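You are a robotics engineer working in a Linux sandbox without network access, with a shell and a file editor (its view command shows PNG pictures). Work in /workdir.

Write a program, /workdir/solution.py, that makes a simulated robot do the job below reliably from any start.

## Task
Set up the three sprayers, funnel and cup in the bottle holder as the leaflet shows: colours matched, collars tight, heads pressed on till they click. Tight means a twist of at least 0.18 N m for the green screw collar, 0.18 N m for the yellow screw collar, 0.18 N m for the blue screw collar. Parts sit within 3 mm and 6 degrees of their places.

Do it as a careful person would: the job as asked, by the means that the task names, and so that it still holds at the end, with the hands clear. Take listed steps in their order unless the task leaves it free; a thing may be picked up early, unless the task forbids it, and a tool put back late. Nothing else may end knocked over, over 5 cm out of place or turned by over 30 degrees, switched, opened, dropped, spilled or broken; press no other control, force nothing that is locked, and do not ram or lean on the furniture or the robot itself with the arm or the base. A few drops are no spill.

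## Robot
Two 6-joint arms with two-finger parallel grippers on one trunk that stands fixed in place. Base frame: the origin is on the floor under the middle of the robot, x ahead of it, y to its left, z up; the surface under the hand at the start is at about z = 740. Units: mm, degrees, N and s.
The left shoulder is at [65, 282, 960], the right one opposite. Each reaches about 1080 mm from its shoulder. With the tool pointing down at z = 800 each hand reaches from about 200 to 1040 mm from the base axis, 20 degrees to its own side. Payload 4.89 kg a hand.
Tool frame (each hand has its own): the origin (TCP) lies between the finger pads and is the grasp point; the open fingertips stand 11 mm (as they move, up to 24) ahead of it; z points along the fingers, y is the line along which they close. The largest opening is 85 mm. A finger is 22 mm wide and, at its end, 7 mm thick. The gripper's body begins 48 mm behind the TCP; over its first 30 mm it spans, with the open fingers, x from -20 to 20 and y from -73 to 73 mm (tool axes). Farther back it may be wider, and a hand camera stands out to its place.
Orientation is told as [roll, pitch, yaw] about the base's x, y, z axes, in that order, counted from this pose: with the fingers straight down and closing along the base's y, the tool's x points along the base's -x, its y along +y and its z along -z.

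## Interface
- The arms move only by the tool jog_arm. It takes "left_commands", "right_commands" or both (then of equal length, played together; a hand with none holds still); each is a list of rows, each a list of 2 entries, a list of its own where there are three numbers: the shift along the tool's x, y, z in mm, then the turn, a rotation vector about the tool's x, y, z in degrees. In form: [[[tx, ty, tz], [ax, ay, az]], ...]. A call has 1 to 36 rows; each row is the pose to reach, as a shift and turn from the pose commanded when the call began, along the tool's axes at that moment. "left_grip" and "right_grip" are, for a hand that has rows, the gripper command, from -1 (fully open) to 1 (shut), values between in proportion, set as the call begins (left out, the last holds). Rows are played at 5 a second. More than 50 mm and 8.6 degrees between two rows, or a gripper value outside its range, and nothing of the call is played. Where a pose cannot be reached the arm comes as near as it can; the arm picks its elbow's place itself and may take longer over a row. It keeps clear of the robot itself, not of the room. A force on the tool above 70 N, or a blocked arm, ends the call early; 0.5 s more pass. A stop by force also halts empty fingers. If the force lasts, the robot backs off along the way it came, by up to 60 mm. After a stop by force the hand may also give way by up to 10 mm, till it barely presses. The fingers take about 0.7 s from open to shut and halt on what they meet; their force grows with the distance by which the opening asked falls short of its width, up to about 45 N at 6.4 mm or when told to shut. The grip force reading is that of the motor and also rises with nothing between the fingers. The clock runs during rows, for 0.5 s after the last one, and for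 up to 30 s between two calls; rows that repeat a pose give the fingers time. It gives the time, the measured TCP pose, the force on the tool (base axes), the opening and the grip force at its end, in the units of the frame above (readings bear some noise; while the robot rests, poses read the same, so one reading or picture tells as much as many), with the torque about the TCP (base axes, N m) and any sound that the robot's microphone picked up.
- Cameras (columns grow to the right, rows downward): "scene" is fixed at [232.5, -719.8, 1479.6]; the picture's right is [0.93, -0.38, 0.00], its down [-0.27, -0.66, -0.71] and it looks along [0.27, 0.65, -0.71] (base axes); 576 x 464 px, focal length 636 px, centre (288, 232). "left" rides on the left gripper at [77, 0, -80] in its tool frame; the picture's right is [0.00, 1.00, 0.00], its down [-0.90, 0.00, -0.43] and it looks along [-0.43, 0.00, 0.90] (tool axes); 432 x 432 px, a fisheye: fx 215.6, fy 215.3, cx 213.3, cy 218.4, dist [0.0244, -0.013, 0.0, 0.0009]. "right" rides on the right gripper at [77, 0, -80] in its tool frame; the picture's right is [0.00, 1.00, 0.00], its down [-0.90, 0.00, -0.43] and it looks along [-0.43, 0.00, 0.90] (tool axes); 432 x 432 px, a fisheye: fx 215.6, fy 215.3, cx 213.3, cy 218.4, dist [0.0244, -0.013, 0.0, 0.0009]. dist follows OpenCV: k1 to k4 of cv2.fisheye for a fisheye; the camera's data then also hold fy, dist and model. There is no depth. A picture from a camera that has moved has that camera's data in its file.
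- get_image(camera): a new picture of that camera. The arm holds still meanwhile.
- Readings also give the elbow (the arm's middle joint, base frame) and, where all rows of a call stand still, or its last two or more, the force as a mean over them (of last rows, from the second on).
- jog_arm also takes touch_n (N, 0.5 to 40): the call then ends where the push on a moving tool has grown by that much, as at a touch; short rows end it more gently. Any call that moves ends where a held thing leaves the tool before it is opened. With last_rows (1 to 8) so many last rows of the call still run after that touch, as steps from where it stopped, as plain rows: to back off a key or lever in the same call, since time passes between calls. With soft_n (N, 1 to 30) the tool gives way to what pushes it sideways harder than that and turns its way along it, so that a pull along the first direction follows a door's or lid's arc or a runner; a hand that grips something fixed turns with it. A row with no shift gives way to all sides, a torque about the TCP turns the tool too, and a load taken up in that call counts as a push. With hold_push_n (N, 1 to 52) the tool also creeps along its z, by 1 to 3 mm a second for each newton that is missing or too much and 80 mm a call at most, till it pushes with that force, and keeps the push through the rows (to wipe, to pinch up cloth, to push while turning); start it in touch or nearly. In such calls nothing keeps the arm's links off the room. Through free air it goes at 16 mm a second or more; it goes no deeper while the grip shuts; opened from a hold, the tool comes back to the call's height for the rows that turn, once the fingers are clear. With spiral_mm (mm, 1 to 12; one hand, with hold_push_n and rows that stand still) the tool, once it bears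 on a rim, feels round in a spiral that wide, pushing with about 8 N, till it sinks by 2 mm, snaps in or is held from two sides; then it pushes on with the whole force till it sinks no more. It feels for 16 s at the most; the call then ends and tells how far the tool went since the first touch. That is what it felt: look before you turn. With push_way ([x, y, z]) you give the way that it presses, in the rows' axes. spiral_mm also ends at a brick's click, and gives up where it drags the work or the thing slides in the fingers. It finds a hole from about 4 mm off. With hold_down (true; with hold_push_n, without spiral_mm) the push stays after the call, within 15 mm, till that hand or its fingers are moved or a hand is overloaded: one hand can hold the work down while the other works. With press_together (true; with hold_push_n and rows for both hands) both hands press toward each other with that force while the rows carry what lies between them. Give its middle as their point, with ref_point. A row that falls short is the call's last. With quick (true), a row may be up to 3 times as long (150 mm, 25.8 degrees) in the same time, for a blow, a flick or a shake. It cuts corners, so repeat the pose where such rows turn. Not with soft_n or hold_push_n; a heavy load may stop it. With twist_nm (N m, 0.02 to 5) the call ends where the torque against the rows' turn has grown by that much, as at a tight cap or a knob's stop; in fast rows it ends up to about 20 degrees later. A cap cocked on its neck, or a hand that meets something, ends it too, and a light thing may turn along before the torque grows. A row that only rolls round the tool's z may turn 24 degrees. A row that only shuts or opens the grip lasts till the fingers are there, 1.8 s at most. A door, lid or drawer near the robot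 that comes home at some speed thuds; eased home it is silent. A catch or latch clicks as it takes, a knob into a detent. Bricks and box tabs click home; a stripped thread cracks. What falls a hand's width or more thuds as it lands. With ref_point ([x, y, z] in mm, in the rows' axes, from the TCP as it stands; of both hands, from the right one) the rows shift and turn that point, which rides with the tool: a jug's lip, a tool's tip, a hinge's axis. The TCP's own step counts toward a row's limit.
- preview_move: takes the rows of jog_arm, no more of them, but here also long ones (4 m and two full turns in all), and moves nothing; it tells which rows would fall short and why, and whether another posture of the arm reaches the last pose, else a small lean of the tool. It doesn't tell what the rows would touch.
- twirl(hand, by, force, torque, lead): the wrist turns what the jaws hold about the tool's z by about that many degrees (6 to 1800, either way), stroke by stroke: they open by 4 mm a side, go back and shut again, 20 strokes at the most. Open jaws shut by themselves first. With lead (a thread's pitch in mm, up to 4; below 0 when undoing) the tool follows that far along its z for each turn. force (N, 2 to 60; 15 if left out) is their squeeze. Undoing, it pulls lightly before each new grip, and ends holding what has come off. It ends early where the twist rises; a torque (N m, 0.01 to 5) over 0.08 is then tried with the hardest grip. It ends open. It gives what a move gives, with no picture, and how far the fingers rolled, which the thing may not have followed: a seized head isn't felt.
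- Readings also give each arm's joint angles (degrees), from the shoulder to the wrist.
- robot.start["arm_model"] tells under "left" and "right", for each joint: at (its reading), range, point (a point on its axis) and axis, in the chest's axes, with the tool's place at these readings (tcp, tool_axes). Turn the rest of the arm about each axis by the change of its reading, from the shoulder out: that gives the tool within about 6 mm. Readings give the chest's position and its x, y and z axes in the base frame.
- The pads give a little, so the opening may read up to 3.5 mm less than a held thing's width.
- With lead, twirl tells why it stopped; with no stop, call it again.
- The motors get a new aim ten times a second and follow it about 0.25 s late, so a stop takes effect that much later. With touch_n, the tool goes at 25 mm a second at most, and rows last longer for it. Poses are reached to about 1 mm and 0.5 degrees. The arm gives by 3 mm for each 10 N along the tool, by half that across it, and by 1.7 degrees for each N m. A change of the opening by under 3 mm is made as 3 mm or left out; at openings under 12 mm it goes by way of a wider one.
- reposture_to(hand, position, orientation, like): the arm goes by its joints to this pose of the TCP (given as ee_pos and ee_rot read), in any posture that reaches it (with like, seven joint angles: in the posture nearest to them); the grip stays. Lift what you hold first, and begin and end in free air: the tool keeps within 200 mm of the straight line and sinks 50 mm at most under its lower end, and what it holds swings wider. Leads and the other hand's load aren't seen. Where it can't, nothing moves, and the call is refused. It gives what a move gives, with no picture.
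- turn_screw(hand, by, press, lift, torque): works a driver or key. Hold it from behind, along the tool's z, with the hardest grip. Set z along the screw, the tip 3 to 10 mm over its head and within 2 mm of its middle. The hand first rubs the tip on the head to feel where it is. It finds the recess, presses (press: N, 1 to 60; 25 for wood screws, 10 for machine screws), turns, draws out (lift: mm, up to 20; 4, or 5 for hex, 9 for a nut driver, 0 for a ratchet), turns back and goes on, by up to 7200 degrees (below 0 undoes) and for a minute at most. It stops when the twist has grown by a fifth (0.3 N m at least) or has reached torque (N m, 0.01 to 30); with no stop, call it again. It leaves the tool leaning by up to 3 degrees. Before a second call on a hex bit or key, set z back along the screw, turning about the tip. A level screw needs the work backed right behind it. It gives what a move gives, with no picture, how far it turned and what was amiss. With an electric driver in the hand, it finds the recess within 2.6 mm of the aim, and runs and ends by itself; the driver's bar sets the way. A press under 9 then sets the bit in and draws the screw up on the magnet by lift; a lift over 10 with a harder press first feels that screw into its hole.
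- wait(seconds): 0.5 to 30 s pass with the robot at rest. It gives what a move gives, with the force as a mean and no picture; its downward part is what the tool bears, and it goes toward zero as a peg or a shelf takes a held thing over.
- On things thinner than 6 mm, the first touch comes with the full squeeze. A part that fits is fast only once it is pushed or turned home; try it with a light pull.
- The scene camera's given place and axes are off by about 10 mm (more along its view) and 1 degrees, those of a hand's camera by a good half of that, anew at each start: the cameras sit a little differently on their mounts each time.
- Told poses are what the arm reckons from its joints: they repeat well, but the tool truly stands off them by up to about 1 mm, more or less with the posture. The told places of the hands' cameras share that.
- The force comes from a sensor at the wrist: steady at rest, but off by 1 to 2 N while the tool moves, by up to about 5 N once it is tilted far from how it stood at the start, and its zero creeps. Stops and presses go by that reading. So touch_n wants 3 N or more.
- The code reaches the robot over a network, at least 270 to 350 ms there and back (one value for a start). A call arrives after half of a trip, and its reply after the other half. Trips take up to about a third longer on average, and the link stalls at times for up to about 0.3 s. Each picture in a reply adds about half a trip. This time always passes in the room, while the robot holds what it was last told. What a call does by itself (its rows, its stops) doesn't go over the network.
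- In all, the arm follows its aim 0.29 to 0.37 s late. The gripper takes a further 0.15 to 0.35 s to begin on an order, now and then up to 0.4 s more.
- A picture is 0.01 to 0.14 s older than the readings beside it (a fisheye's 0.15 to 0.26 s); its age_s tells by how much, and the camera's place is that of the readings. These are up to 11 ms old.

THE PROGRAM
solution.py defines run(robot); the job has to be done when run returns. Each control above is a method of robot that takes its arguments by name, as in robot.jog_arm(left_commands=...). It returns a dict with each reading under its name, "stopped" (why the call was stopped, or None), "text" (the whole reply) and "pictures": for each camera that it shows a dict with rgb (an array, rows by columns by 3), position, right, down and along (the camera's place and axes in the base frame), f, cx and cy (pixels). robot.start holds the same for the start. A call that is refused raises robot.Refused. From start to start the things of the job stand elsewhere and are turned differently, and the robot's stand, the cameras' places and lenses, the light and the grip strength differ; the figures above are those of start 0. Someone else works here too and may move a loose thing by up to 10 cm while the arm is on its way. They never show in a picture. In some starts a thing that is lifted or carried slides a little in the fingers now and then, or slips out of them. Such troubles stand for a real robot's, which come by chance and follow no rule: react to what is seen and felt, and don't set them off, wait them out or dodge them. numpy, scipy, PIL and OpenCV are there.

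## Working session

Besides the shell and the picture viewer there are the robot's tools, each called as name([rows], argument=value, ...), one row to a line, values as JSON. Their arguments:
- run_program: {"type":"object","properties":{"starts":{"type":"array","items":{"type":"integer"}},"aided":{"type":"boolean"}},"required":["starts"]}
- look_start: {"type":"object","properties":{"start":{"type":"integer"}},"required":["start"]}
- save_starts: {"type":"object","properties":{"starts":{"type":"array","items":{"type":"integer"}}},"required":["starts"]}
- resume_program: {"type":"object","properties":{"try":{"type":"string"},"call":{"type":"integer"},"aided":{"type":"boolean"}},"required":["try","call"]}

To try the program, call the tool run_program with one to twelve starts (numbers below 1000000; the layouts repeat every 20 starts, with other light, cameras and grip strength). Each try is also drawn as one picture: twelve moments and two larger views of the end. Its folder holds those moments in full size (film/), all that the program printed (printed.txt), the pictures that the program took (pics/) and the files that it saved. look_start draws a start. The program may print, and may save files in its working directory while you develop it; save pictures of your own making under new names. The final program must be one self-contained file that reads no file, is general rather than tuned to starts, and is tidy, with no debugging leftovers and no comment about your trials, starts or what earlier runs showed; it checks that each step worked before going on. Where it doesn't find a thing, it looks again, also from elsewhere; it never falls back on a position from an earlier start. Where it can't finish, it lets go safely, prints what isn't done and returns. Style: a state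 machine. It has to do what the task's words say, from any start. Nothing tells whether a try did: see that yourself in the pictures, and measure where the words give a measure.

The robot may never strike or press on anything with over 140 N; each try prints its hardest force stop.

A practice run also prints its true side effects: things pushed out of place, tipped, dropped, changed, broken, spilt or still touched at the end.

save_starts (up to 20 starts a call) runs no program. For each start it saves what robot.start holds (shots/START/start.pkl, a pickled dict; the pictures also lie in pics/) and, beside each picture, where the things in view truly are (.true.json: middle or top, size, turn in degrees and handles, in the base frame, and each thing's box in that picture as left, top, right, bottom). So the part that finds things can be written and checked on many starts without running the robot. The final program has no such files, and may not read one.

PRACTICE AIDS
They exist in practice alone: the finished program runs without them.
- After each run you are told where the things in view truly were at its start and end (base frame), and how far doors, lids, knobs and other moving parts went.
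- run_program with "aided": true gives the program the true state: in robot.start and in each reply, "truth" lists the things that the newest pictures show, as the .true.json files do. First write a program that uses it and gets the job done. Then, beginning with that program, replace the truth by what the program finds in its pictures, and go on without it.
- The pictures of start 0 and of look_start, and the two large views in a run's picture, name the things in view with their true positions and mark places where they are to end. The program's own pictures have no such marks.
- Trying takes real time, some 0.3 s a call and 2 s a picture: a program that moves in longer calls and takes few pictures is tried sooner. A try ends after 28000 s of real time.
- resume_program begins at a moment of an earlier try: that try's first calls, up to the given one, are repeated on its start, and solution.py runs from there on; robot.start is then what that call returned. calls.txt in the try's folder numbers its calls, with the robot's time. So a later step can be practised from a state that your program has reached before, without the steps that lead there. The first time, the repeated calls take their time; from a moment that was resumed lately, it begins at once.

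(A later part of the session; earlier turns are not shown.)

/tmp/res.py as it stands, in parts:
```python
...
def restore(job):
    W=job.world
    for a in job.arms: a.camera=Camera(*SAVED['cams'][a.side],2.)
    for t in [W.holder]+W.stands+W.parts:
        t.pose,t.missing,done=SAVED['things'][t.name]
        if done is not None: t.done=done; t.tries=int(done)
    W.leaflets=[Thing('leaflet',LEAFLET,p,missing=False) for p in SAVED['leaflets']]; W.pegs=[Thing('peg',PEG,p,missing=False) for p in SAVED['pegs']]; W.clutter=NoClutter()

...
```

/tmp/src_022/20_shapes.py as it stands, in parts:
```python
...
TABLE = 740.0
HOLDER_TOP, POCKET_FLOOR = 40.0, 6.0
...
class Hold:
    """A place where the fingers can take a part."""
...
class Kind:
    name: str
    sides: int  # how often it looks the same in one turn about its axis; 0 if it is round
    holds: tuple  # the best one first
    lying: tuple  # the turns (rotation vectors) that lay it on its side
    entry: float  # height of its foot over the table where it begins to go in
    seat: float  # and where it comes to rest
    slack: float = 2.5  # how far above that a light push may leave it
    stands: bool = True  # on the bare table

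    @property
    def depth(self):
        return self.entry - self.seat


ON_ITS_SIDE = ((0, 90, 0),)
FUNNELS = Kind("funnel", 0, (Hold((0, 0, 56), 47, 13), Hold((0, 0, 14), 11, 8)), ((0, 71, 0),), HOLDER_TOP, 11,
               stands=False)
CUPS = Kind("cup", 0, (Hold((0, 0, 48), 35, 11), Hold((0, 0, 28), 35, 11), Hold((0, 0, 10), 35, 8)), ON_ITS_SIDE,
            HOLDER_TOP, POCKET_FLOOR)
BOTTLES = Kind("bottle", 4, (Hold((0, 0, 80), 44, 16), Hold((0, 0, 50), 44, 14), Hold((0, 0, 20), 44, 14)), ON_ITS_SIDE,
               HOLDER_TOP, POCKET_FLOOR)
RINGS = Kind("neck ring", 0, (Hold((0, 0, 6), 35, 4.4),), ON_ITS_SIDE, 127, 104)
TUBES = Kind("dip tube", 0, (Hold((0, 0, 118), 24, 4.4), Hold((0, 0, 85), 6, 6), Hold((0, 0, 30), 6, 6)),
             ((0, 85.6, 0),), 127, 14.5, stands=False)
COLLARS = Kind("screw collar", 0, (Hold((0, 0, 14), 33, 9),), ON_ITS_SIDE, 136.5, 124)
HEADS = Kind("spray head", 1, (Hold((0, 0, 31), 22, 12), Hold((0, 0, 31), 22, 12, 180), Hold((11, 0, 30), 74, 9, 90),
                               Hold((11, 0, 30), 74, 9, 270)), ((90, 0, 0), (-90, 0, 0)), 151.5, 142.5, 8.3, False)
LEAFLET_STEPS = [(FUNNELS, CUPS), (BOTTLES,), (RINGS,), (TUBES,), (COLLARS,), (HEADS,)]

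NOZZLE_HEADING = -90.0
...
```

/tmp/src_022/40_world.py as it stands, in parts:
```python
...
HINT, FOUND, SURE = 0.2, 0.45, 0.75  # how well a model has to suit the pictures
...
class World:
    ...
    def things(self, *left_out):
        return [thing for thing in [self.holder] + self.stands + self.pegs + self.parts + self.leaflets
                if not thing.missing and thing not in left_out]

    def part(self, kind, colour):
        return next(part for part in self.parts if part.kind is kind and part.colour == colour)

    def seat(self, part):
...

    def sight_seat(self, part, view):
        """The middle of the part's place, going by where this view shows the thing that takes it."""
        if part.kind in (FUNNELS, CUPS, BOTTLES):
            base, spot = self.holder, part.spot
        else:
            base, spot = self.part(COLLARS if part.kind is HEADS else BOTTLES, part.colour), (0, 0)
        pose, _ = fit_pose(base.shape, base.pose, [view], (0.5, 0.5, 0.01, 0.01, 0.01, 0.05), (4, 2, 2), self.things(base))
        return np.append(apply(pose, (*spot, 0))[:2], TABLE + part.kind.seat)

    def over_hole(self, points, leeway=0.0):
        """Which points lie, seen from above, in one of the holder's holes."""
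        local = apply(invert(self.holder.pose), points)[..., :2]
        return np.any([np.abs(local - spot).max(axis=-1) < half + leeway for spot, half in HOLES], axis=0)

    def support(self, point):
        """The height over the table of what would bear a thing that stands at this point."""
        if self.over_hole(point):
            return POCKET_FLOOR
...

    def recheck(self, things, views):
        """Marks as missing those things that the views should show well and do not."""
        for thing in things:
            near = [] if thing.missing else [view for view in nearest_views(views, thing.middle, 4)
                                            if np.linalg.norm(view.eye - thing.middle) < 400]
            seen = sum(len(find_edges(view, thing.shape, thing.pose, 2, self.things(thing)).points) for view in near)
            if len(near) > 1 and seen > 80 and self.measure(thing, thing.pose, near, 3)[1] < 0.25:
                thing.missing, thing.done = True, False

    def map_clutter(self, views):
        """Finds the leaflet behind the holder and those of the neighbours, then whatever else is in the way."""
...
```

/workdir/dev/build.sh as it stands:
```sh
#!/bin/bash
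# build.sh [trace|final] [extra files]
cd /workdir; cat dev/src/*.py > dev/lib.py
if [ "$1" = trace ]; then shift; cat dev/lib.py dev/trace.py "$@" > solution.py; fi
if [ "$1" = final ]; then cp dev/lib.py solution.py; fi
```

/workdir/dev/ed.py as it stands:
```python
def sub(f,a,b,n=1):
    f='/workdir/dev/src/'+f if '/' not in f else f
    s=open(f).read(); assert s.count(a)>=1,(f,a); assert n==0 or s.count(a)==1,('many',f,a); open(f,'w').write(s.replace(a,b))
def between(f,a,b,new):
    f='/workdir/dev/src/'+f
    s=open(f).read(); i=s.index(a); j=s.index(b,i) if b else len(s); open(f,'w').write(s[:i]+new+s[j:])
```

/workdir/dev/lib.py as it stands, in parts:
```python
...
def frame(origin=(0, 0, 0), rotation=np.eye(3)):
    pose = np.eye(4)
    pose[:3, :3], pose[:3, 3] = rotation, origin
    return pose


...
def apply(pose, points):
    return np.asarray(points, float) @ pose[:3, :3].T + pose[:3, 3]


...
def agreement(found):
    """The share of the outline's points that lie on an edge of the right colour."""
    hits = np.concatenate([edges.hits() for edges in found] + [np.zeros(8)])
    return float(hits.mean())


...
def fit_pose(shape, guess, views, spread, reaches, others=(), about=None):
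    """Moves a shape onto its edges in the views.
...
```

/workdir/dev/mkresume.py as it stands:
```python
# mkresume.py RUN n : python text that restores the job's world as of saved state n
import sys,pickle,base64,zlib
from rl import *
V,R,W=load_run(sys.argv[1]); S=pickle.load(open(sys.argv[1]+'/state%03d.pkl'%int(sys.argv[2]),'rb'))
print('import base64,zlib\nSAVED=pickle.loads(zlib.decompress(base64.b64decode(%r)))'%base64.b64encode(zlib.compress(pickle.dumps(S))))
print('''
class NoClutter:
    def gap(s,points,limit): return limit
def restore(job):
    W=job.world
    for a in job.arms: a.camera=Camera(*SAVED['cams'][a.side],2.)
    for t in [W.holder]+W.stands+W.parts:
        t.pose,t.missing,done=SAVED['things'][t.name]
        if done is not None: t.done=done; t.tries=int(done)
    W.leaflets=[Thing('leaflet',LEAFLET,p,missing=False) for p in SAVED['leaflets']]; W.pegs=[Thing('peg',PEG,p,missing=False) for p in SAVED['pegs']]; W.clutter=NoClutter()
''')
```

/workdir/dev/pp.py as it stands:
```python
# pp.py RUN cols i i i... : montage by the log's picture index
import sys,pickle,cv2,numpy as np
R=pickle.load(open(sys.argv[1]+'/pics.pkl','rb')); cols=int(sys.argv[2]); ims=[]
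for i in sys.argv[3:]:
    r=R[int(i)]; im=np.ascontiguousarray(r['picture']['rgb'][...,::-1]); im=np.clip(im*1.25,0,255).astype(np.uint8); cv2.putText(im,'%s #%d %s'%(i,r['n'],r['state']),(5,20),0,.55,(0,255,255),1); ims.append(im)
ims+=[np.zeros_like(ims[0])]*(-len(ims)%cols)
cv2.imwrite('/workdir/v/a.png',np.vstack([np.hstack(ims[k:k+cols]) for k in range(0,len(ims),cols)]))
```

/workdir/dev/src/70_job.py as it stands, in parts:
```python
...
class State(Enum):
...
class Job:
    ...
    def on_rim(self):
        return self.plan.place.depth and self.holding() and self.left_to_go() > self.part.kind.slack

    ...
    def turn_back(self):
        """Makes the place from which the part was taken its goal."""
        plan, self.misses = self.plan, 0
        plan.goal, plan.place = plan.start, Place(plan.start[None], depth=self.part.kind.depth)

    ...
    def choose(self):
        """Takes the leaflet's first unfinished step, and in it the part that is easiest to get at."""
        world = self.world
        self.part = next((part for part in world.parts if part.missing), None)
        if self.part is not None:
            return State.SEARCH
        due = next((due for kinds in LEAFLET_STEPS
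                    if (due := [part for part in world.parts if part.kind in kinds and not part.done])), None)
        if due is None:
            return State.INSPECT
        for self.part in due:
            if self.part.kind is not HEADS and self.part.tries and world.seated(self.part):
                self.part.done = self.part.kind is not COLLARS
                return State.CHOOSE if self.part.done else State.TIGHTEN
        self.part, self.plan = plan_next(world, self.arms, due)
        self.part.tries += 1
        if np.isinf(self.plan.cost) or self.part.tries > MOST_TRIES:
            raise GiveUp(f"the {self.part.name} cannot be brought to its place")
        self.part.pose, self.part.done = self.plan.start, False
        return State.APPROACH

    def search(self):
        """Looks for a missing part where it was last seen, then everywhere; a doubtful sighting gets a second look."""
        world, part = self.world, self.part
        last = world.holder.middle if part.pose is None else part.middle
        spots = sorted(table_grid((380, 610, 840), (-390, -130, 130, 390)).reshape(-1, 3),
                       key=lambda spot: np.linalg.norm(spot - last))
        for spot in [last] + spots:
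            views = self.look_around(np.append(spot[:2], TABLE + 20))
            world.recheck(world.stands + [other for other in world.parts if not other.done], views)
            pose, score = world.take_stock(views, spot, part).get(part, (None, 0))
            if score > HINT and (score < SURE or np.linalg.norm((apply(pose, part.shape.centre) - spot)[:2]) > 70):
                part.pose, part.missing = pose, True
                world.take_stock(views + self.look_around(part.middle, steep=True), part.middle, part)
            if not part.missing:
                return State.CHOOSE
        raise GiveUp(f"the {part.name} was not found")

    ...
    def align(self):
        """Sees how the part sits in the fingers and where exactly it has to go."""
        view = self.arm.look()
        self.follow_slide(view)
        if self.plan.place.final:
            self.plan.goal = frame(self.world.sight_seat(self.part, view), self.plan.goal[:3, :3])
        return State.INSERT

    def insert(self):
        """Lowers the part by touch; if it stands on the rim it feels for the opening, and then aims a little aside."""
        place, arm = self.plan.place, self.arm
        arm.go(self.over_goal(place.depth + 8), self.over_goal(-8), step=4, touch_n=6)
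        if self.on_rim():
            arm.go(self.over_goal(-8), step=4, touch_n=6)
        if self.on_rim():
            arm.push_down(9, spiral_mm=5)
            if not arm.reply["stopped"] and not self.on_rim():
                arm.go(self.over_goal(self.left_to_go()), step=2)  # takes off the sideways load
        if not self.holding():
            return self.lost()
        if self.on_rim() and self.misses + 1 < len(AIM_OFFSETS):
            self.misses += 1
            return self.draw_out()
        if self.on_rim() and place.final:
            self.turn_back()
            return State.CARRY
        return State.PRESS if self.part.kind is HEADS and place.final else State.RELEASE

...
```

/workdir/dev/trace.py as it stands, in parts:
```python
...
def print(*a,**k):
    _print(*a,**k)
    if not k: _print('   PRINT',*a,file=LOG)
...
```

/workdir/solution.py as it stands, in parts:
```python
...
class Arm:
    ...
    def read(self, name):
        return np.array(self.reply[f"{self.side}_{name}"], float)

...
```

```bash
cd /workdir/dev; python - <<'E'
from ed import *
sub('20_shapes.py','''    slack: float = 2.5  # how far above that a light push may leave it
''','''    slack: float  # from how far above that it may be let go
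''')
between('20_shapes.py','ON_ITS_SIDE = ','LEAFLET_STEPS','''ON_ITS_SIDE = ((0, 90, 0),)
FUNNELS = Kind("funnel", 0, (Hold((0, 0, 56), 47, 13), Hold((0, 0, 14), 11, 8)), ((0, 71, 0),),
               entry=HOLDER_TOP, seat=11, slack=12, stands=False)
CUPS = Kind("cup", 0, (Hold((0, 0, 48), 35, 11), Hold((0, 0, 28), 35, 11), Hold((0, 0, 10), 35, 8)), ON_ITS_SIDE,
            entry=HOLDER_TOP, seat=POCKET_FLOOR, slack=14)
BOTTLES = Kind("bottle", 4, (Hold((0, 0, 80), 44, 16), Hold((0, 0, 50), 44, 14), Hold((0, 0, 20), 44, 14)), ON_ITS_SIDE,
               entry=HOLDER_TOP, seat=POCKET_FLOOR, slack=14)
RINGS = Kind("neck ring", 0, (Hold((0, 0, 6), 35, 4.4),), ON_ITS_SIDE, entry=127, seat=104, slack=11)
TUBES = Kind("dip tube", 0, (Hold((0, 0, 118), 24, 4.4), Hold((0, 0, 85), 6, 6), Hold((0, 0, 30), 6, 6)), ((0, 85.6, 0),),
             entry=127, seat=14.5, slack=40, stands=False)
COLLARS = Kind("screw collar", 0, (Hold((0, 0, 14), 33, 9),), ON_ITS_SIDE, entry=136.5, seat=124, slack=6)
HEADS = Kind("spray head", 1, (Hold((0, 0, 31), 22, 12), Hold((0, 0, 31), 22, 12, 180), Hold((11, 0, 30), 74, 9, 90),
                               Hold((11, 0, 30), 74, 9, 270)), ((90, 0, 0), (-90, 0, 0)),
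             entry=151.5, seat=142.5, slack=8.3, stands=False)
''')
sub('70_job.py','''            if not arm.reply["stopped"] and not self.on_rim():
''','''            if not arm.reply["stopped"]:
''')
between('40_world.py','    def sight_seat(','    def over_hole','''    def sight_seat(self, part, view):
        """The middle of the part's place, going by where this view shows the thing that takes it.

        None if that is a bottle and it is gone; it then counts as missing, with all that was on it.
        """
        if part.kind in (FUNNELS, CUPS, BOTTLES):
            base, spot = self.holder, part.spot
        else:
            base, spot = self.part(COLLARS if part.kind is HEADS else BOTTLES, part.colour), (0, 0)
        pose, (edges,) = fit_pose(base.shape, base.pose, [view], (0.5, 0.5, 0.01, 0.01, 0.01, 0.05), (4, 2, 2), self.things(base))
        if part.kind in (RINGS, TUBES, COLLARS) and len(edges.points) > 40 and agreement([edges]) < HINT:
            for other in (other for other in self.parts if other.done and other.colour == part.colour):
                other.missing, other.done = True, False
            return None
        return np.append(apply(pose, (*spot, 0))[:2], TABLE + part.kind.seat)

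''')
sub('70_job.py','''        if self.plan.place.final:
            self.plan.goal = frame(self.world.sight_seat(self.part, view), self.plan.goal[:3, :3])
        return State.INSERT
''','''        if self.plan.place.final:
            seat = self.world.sight_seat(self.part, view)
            if seat is None:
                print(f"The bottle for the {self.part.name} is not in its place.")
                self.turn_back()
                return State.CARRY
            self.plan.goal = frame(seat, self.plan.goal[:3, :3])
        return State.INSERT
''')
E
bash build.sh; python -c "import lib"; python story.py ../runs/024_start7 "green dip tube" 310 | cut -c1-200 | head; grep -n "green dip\|yellow dip\|blue dip" ../runs/024_start7/log.txt | grep plan | cut -c1-120; ls ../runs/024_start7/state*
```

```text
310 SEARC  believed [471.2 41.8 748. ] tilt 86 truth [470.0,41.0,748.0] yaw 102.0 tilt 86
310 CHOOS  plan 9.95 left pick [535.9 78.1 767.2] hold [ 0 0 118] 24 leans [32,54] place 0.0 [730.3 140.4 754.5] tilt 86
313 APPRO  believed [470.7 41.8 748. ] tilt 86 truth [470.0,41.0,748.0] yaw 102.0 tilt 86
321 ALIGN  believed [730.9 139.6 942.8] tilt 0 truth [730.0,140.0,941.0] yaw -4.0 tilt 1
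326 CHECK  believed [730.3 139.6 815.5] tilt 0 MISSING truth [774.0,154.0,779.0] yaw -115.0 tilt 119
384 SEARC  believed [772.8 145.7 748.2] tilt 86 truth [774.0,154.0,779.0] yaw -115.0 tilt 119
384 CHOOS  plan 14.36 left pick [825.9 167.5 772.3] hold [ 0 0 118] 24 leans [2,2] place 13.950462088605027 [417.3 9.6 743.4] tilt 86
388 APPRO  PRINT The is no longer where it was.
388 APPRO  believed [772.8 145.7 748.2] tilt 86 MISSING truth [774.0,154.0,779.0] yaw -115.0 tilt 119
451 SEARC  believed [773.1 145.6 748.2] tilt 86 truth [774.0,154.0,779.0] yaw -115.0 tilt 119
283:   plan yellow dip tube 0.08 left pick [815.5 351.8 888.2] hold [  0   0 118] 24 leans [0, 0] place 0.0 [730.5  50.4
311:   plan green dip tube 0.16 left pick [869.7 334.6 888.4] hold [  0   0 118] 24 leans [0, 0] place 0.0 [730.3 140.4 
398:   plan green dip tube 0.16 left pick [870.5 333.8 888.4] hold [  0   0 118] 24 leans [0, 0] place 0.0 [730.3 140.4 
436:   plan blue dip tube 0.86 left pick [921.5 317.5 889.3] hold [  0   0 118] 24 leans [6, 6] place 0.0 [730.6 -39.6 7
464:   plan green dip tube 14.15 left pick [615.1 265.8 772. ] hold [  0   0 118] 24 leans [2, 2] place 13.9504620886050
513:   plan green dip tube 9.95 left pick [535.9  78.1 767.2] hold [  0   0 118] 24 leans [32, 54] place 0.0 [730.3 140.
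603:   plan green dip tube 14.36 left pick [825.9 167.5 772.3] hold [  0   0 118] 24 leans [2, 2] place 13.9504620886050
678:   plan green dip tube 14.36 left pick [826.1 167.8 772.3] hold [  0   0 118] 24 leans [2, 2] place 13.9504620886050
686:   plan green dip tube 14.46 left pick [824.8 166.7 772.3] hold [  0   0 118] 24 leans [2, 2] place 13.9504620886050
../runs/024_start7/state045.pkl
../runs/024_start7/state059.pkl
../runs/024_start7/state074.pkl
../runs/024_start7/state092.pkl
../runs/024_start7/state108.pkl
../runs/024_start7/state122.pkl
../runs/024_start7/state136.pkl
../runs/024_start7/state151.pkl
../runs/024_start7/state167.pkl
../runs/024_start7/state181.pkl
../runs/024_start7/state236.pkl
../runs/024_start7/state246.pkl
../runs/024_start7/state263.pkl
../runs/024_start7/state277.pkl
../runs/024_start7/state293.pkl
../runs/024_start7/state310.pkl
../runs/024_start7/state326.pkl
../runs/024_start7/state384.pkl
../runs/024_start7/state388.pkl
../runs/024_start7/state451.pkl
../runs/024_start7/state455.pkl
../runs/024_start7/state464.pkl
```

```bash
cd /workdir/dev; cat t28.py; cat bench.py | head -40; cat mkbench.py | head -40
```

```text
# t28.py RUN:part[:group] ... : replays a search (first two looks), saves the case, plans
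from t27 import *
ims=[]
for a in sys.argv[1:]:
    run,name,*g=a.split(':'); g=int(g[0]) if g else 0; run='/workdir/runs/'+run
    R=pickle.load(open(run+'/pics.pkl','rb'))
    starts=[i for i,r in enumerate(R) if r['state']=='SEARCH' and r['part']==name and (R[i-1]['state']!='SEARCH' or R[i-1]['part']!=name)]
    i=starts[g]; idx=[k for k in range(i,min(i+8,len(R))) if R[k]['state']=='SEARCH']
    V,R,W=world_at(run,R[i]['n']); part=[p for p in W.parts if p.name==name][0]; part.tries=1; part.missing=True; t=time.time()
    pose,score=W.take_stock([V[k] for k in idx],part.middle,part).get(part,(None,0))
    tr=[(t_['centre'],t_.get('yaw'),t_.get('tilt')) for t_ in R[i]['truth'] if t_['name']==tname(part) and (part.kind is not TUBES or t_['tilt']>5)]
    print(a,len(starts),idx,'score %.2f'%score,None if pose is None else (apply(pose,part.shape.centre).round(),round(angle_between(pose[:3,2],Z))),'truth',tr,'%.0fs'%(time.time()-t),flush=True)
    if part.missing: continue
    ims+=[draw(V[k],[(part.shape,part.pose)],2,part.middle,100) for k in idx[-4:]]
    pickle.dump((W,part.name),open('/workdir/dev/cache/case_%s_%s.pkl'%(run.split('/')[-1],name.replace(' ','_')),'wb'))
    p,plan=plan_next(W,arms,[part]); show(W,p,plan)
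if ims: grid(ims,4,os.environ.get('OUT','/workdir/v/a.png'))
# bench.py TAG k n [pattern]: runs take_stock on the k-th n-th of the cases, keeps all matches
from rl import *
import os
tag,k,n=sys.argv[1],int(sys.argv[2]),int(sys.argv[3]); os.makedirs('cache/'+tag,exist_ok=True)
def right(part,pose,C):
    tilt=angle_between(pose[:3,2],Z); lo,hi=(f(apply(pose,part.shape.points),axis=0) for f in (np.min,np.max))
    d=min(np.linalg.norm(apply(pose,part.shape.centre)-C['centre']),np.linalg.norm((lo+hi)/2-C['centre']))
    return d<5.5 and min(abs(tilt-C['tilt']),abs(180-tilt-C['tilt']) if part.kind.name=='neck ring' else 99)<13
def load(f):
    C=pickle.load(open(f,'rb')); W=World(); W0=C['W']; old={t.name:t for t in [W0.holder]+W0.stands+W0.parts}
    W.parts=[p for p in W.parts if p.name in old]
    for t in [W.holder]+W.stands+W.parts:
        t.pose,t.missing=old[t.name].pose,old[t.name].missing
        if t in W.parts: t.done,t.tries=old[t.name].done,old[t.name].tries
    W.pegs,W.leaflets,W.clutter=W0.pegs,W0.leaflets,W0.clutter
    return C,W,[p for p in W.parts if p.name==C['name']][0]
if __name__=='__main__':
  fs=sorted(glob.glob('cache/bench/*.pkl'))
  if len(sys.argv)>4: fs=[f for f in fs if any(a in f for a in sys.argv[4:])]
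  for f in fs[k::n]:
    C,W,part=load(f); t=time.time(); kept=[]; fm=W.fallen_matches
    W.fallen_matches=lambda *a: kept.extend(fm(*a)) or kept
    pose,score=W.take_stock(C['views'],part.middle,part).get(part,(None,0))
    ok=pose is not None and right(part,part.pose if not part.missing else pose,C)
    print(os.path.basename(f)[:-4],C['name'],C['centre'],C['tilt'],len(C['views']),'OK' if ok else 'WRONG','%.2f'%score,'' if ok or pose is None else (apply(pose,part.shape.centre).round().tolist(),round(angle_between(pose[:3,2],Z))),'among' if any(right(part,p,C) for p,_ in kept) else '','%.0fs'%(time.time()-t),flush=True)
    pickle.dump(kept,open('cache/%s/%s'%(tag,os.path.basename(f)),'wb'))
# mkbench.py RUN...: saves each search for a part that is not upright (with truth) as a case
from t27 import *
os.makedirs('cache/bench',exist_ok=True)
for run in sys.argv[1:]:
    R=pickle.load(open(run+'/pics.pkl','rb')); seen=[]
    for i,r in enumerate(R):
        if r['state']!='SEARCH' or (R[i-1]['state']=='SEARCH' and R[i-1]['part']==r['part']): continue
        name=r['part']; idx=[]
        for k in range(i,min(i+8,len(R))):
            if R[k]['state']!='SEARCH' or R[k]['part']!=name: break
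            idx.append(k)
        tn='dip tube' if 'tube' in name else {'funnel':'small red funnel','cup':'dosing cup'}.get(name,name)
        tr=[t for k in idx for t in R[k]['truth'] or [] if t['name']==tn and (tn!='dip tube' or t.get('tilt',0)>5)]
        if not tr: continue
        t=tr[-1]; c=np.array(t['centre'])
        if any(n==name and np.linalg.norm(c-d)<8 for n,d in seen): continue
        seen.append((name,c))
        V,_,W=world_at(run,r['n']); part=[p for p in W.parts if p.name==name]
        if not part or part[0].pose is None: continue
        part=part[0]; part.tries=1; part.missing=True
        if np.linalg.norm((part.middle-c)[:2])>215: continue
        pickle.dump(dict(W=W,name=name,views=[V[k] for k in idx],centre=c,tilt=t.get('tilt',0)),open('cache/bench/%s_%03d.pkl'%(run.split('/')[-1],i),'wb'))
        print(run.split('/')[-1],i,name,c,t.get('tilt'),len(idx),flush=True)
```

```bash
cd /workdir/dev; export OMP_NUM_THREADS=1; timeout 500 python t28.py "024_start7:green dip tube:2" 2>&1 | cut -c1-250
```

```text
024_start7:green dip tube:2 5 [97, 98, 99, 100, 101, 102, 103, 104] score 0.23 (array([767., 175., 748.]), 85) truth [([774.0, 154.0, 779.0], -115.0, 119)] 25s
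```

View /workdir/v/a.png

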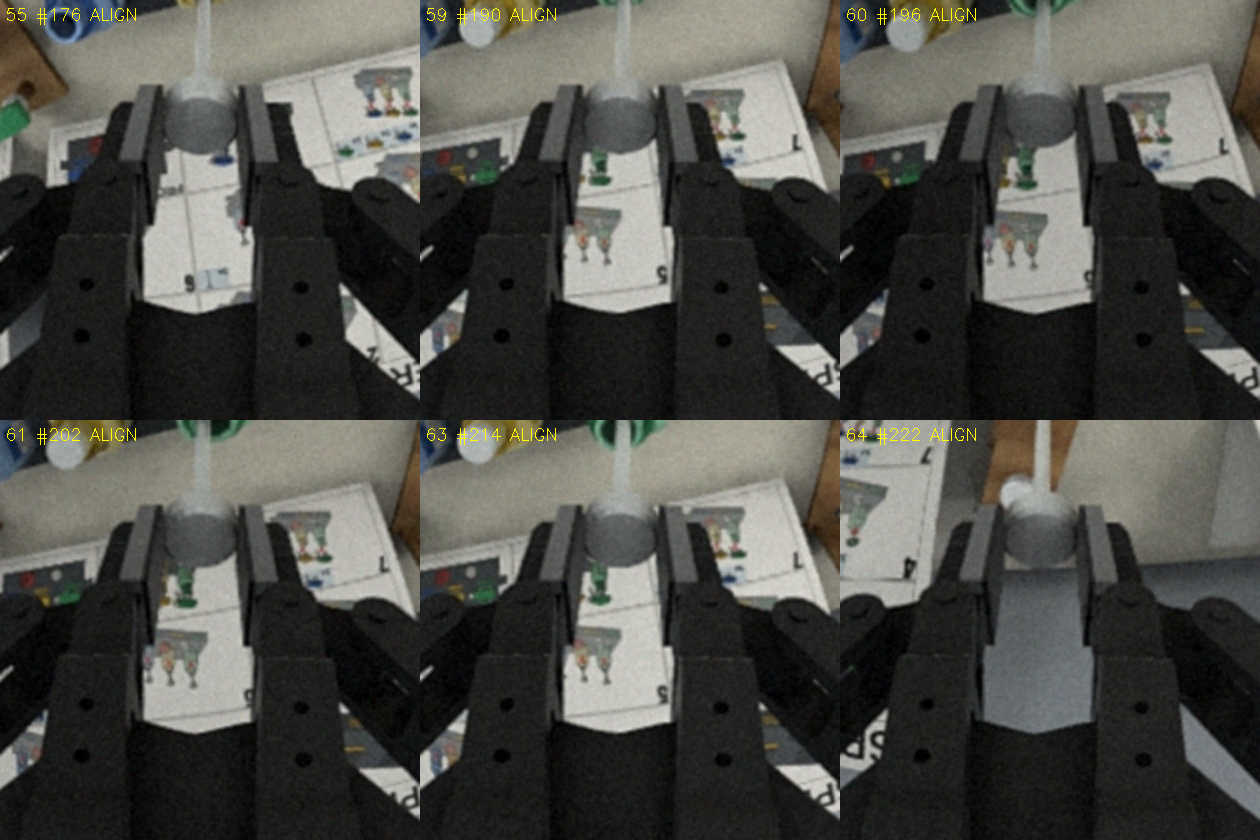

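```bash
cd /workdir/dev; python pp.py ../runs/024_start7 3 97 98 99 100 101 102
```

```text
(no output)
```

View /workdir/v/a.png

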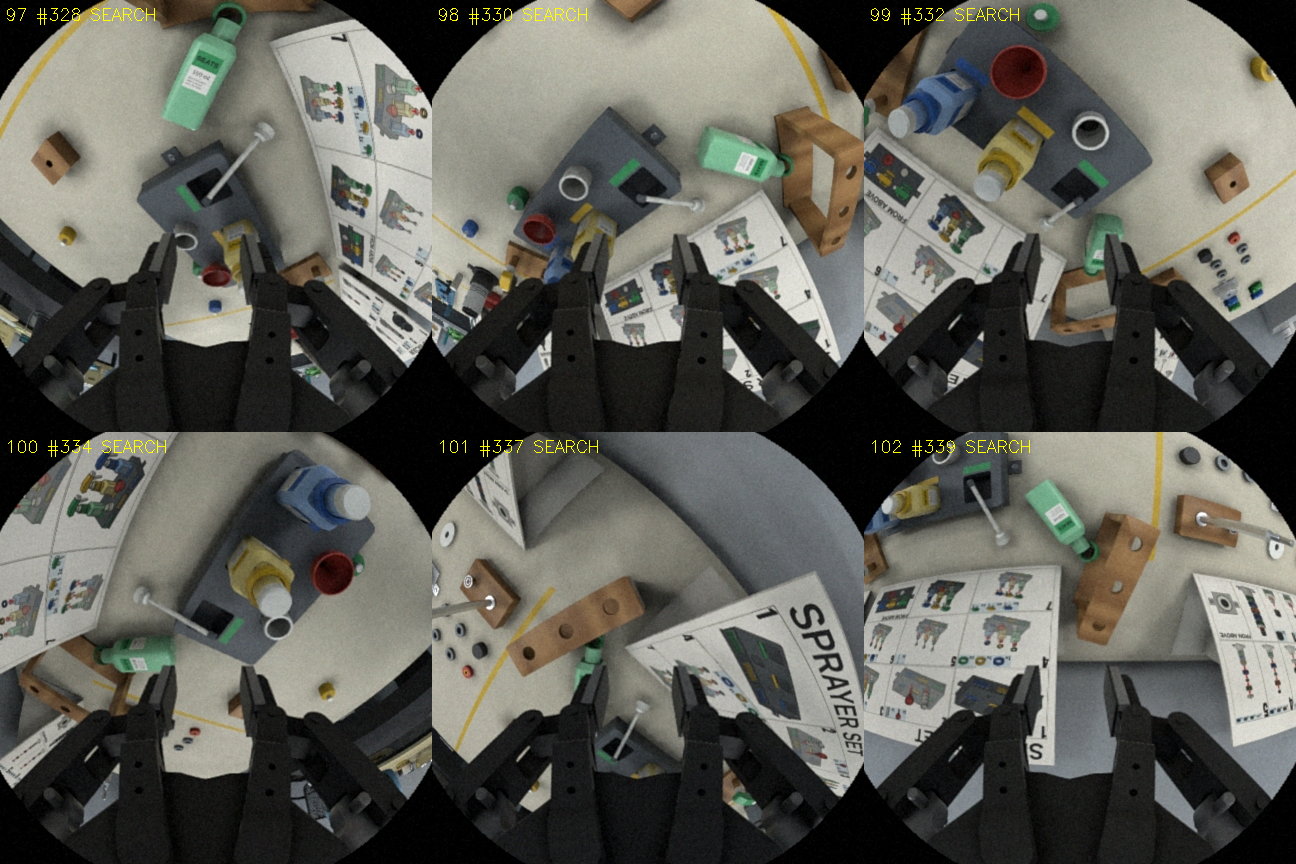

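```bash
cd /workdir/dev; python - <<'E'
from ed import *
sub('40_world.py','''        None if that is a bottle and it is gone; it then counts as missing, with all that was on it.
''','''        None if that is a bottle and it is gone.
''')
sub('40_world.py','''            for other in (other for other in self.parts if other.done and other.colour == part.colour):
                other.missing, other.done = True, False
            return None
''','''            self.mark_missing(base)
            return None
''')
sub('40_world.py','''                thing.missing, thing.done = True, False

    def map_clutter''','''                self.mark_missing(thing)

    def map_clutter''')
sub('40_world.py','''    def recheck(self, things, views):
''','''    def mark_missing(self, thing):
        """A bottle that goes missing takes its ring and tube along, unless a collar holds them."""
        riders = [part for part in self.parts if part.done and thing is self.part(BOTTLES, part.colour)]
        for gone in [thing] + riders * all(part.kind is not COLLARS for part in riders):
            gone.missing, gone.done = True, False

    def recheck(self, things, views):
''')
sub('40_world.py','''        return next(part for part in self.parts if part.kind is kind and part.colour == colour)
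''','''        return next((part for part in self.parts if part.kind is kind and part.colour == colour), None)
''')
sub('70_job.py','''            world.recheck(world.stands + [other for other in world.parts if not other.done], views)
''','''            doubted = [other for other in world.parts if not other.done or other.kind is BOTTLES and spot is not last]
            world.recheck(world.stands + doubted, views)
''')
E
bash build.sh; OMP_NUM_THREADS=1 python mkresume.py ../runs/024_start7 310 > /tmp/res.py; cat >> /tmp/res.py <<'E'
def prepare(job,spy):
    restore(job)
    for p in job.world.parts:
        if p.name in('green dip tube',): p.tries=3
    return State.CHOOSE
E
bash build.sh trace /tmp/res.py; python -c "import ast;ast.parse(open('/workdir/solution.py').read())"
```

```text
(no output)
```

resume_program(try="024_start7", call=310, aided=true)

```text
start 7: the program ran to its end; ended at 2993 s after 462 calls; force stops 0; side effects: none; picture: runs/025_start7/film.png
truly, at the start (base frame, mm): green bottle middle [797.0, 185.0, 800.0], turned 4.0 degrees; green neck ring middle [615.0, 186.0, 745.0], turned -12.0 degrees; dip tube middle [816.0, 352.0, 811.0], turned -108.0 degrees; yellow bottle middle [683.0, 304.0, 800.0], turned 40.0 degrees; yellow neck ring middle [565.0, -116.0, 745.0], turned 140.0 degrees; dip tube middle [870.0, 334.0, 811.0], turned -108.0 degrees; blue bottle middle [795.0, 45.0, 800.0], turned 113.0 degrees; blue neck ring middle [416.0, -118.0, 745.0], turned 119.0 degrees; dip tube middle [925.0, 317.0, 811.0], turned -108.0 degrees; dosing cup middle [467.0, -207.0, 768.0], turned -98.0 degrees; small red funnel middle [539.0, 186.0, 771.0], turned -80.0 degrees; green screw collar middle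 [612.0, -25.0, 757.0], turned 140.0 degrees; green spray head middle [820.0, -168.0, 796.0], turned -78.0 degrees; yellow screw collar middle [422.0, 179.0, 757.0], turned -34.0 degrees; yellow spray head middle [673.0, -200.0, 796.0], turned -78.0 degrees; blue screw collar middle [550.0, -193.0, 757.0], turned -11.0 degrees
truly, at the end (base frame, mm): green bottle middle [730.0, 140.0, 806.0], turned -89.0 degrees; green neck ring middle [731.0, 139.0, 849.0], turned -108.0 degrees; yellow bottle middle [730.0, 50.0, 806.0], turned 1.0 degrees; yellow neck ring middle [730.0, 50.0, 849.0], turned 156.0 degrees; blue bottle middle [730.0, -40.0, 806.0], turned 90.0 degrees; blue neck ring middle [730.0, -40.0, 849.0], turned 104.0 degrees; dosing cup middle [663.0, 94.0, 774.0], turned -82.0 degrees; small red funnel middle [663.0, 5.0, 782.0], turned -94.0 degrees; green screw collar middle [730.0, 140.0, 874.0], turned 114.0 degrees; green spray head middle [730.0, 129.0, 897.0], turned -90.0 degrees; yellow screw collar middle [730.0, 50.0, 874.0], turned -53.0 degrees; yellow spray head middle [730.0, 40.0, 897.0], turned -90.0 degrees; blue screw collar middle [730.0, -40.0, 874.0], turned -26.0 degrees; blue spray head middle [730.0, -51.0, 897.0], turned -90.0 degrees; new filter middle [550.0, -510.0, 770.0], turned -90.0 degrees; vacuum motor unit middle [630.0, -400.0, 808.0], turned -90.0 degrees
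The bottle for the green dip tube is not in its place.
The green neck ring is no longer where it was.
The green neck ring is no longer where it was.
The green neck ring is not in the fingers.
The green dip tube is not in the fingers.
The yellow spray head has slid in the fingers.
The sprayer set is complete.
```

```bash
cd /workdir; bash dev/build.sh trace dev/drop1.py; grep -c DROP_CHANCE solution.py; python -c "import ast;ast.parse(open('/workdir/solution.py').read())"
```

```text
2
```

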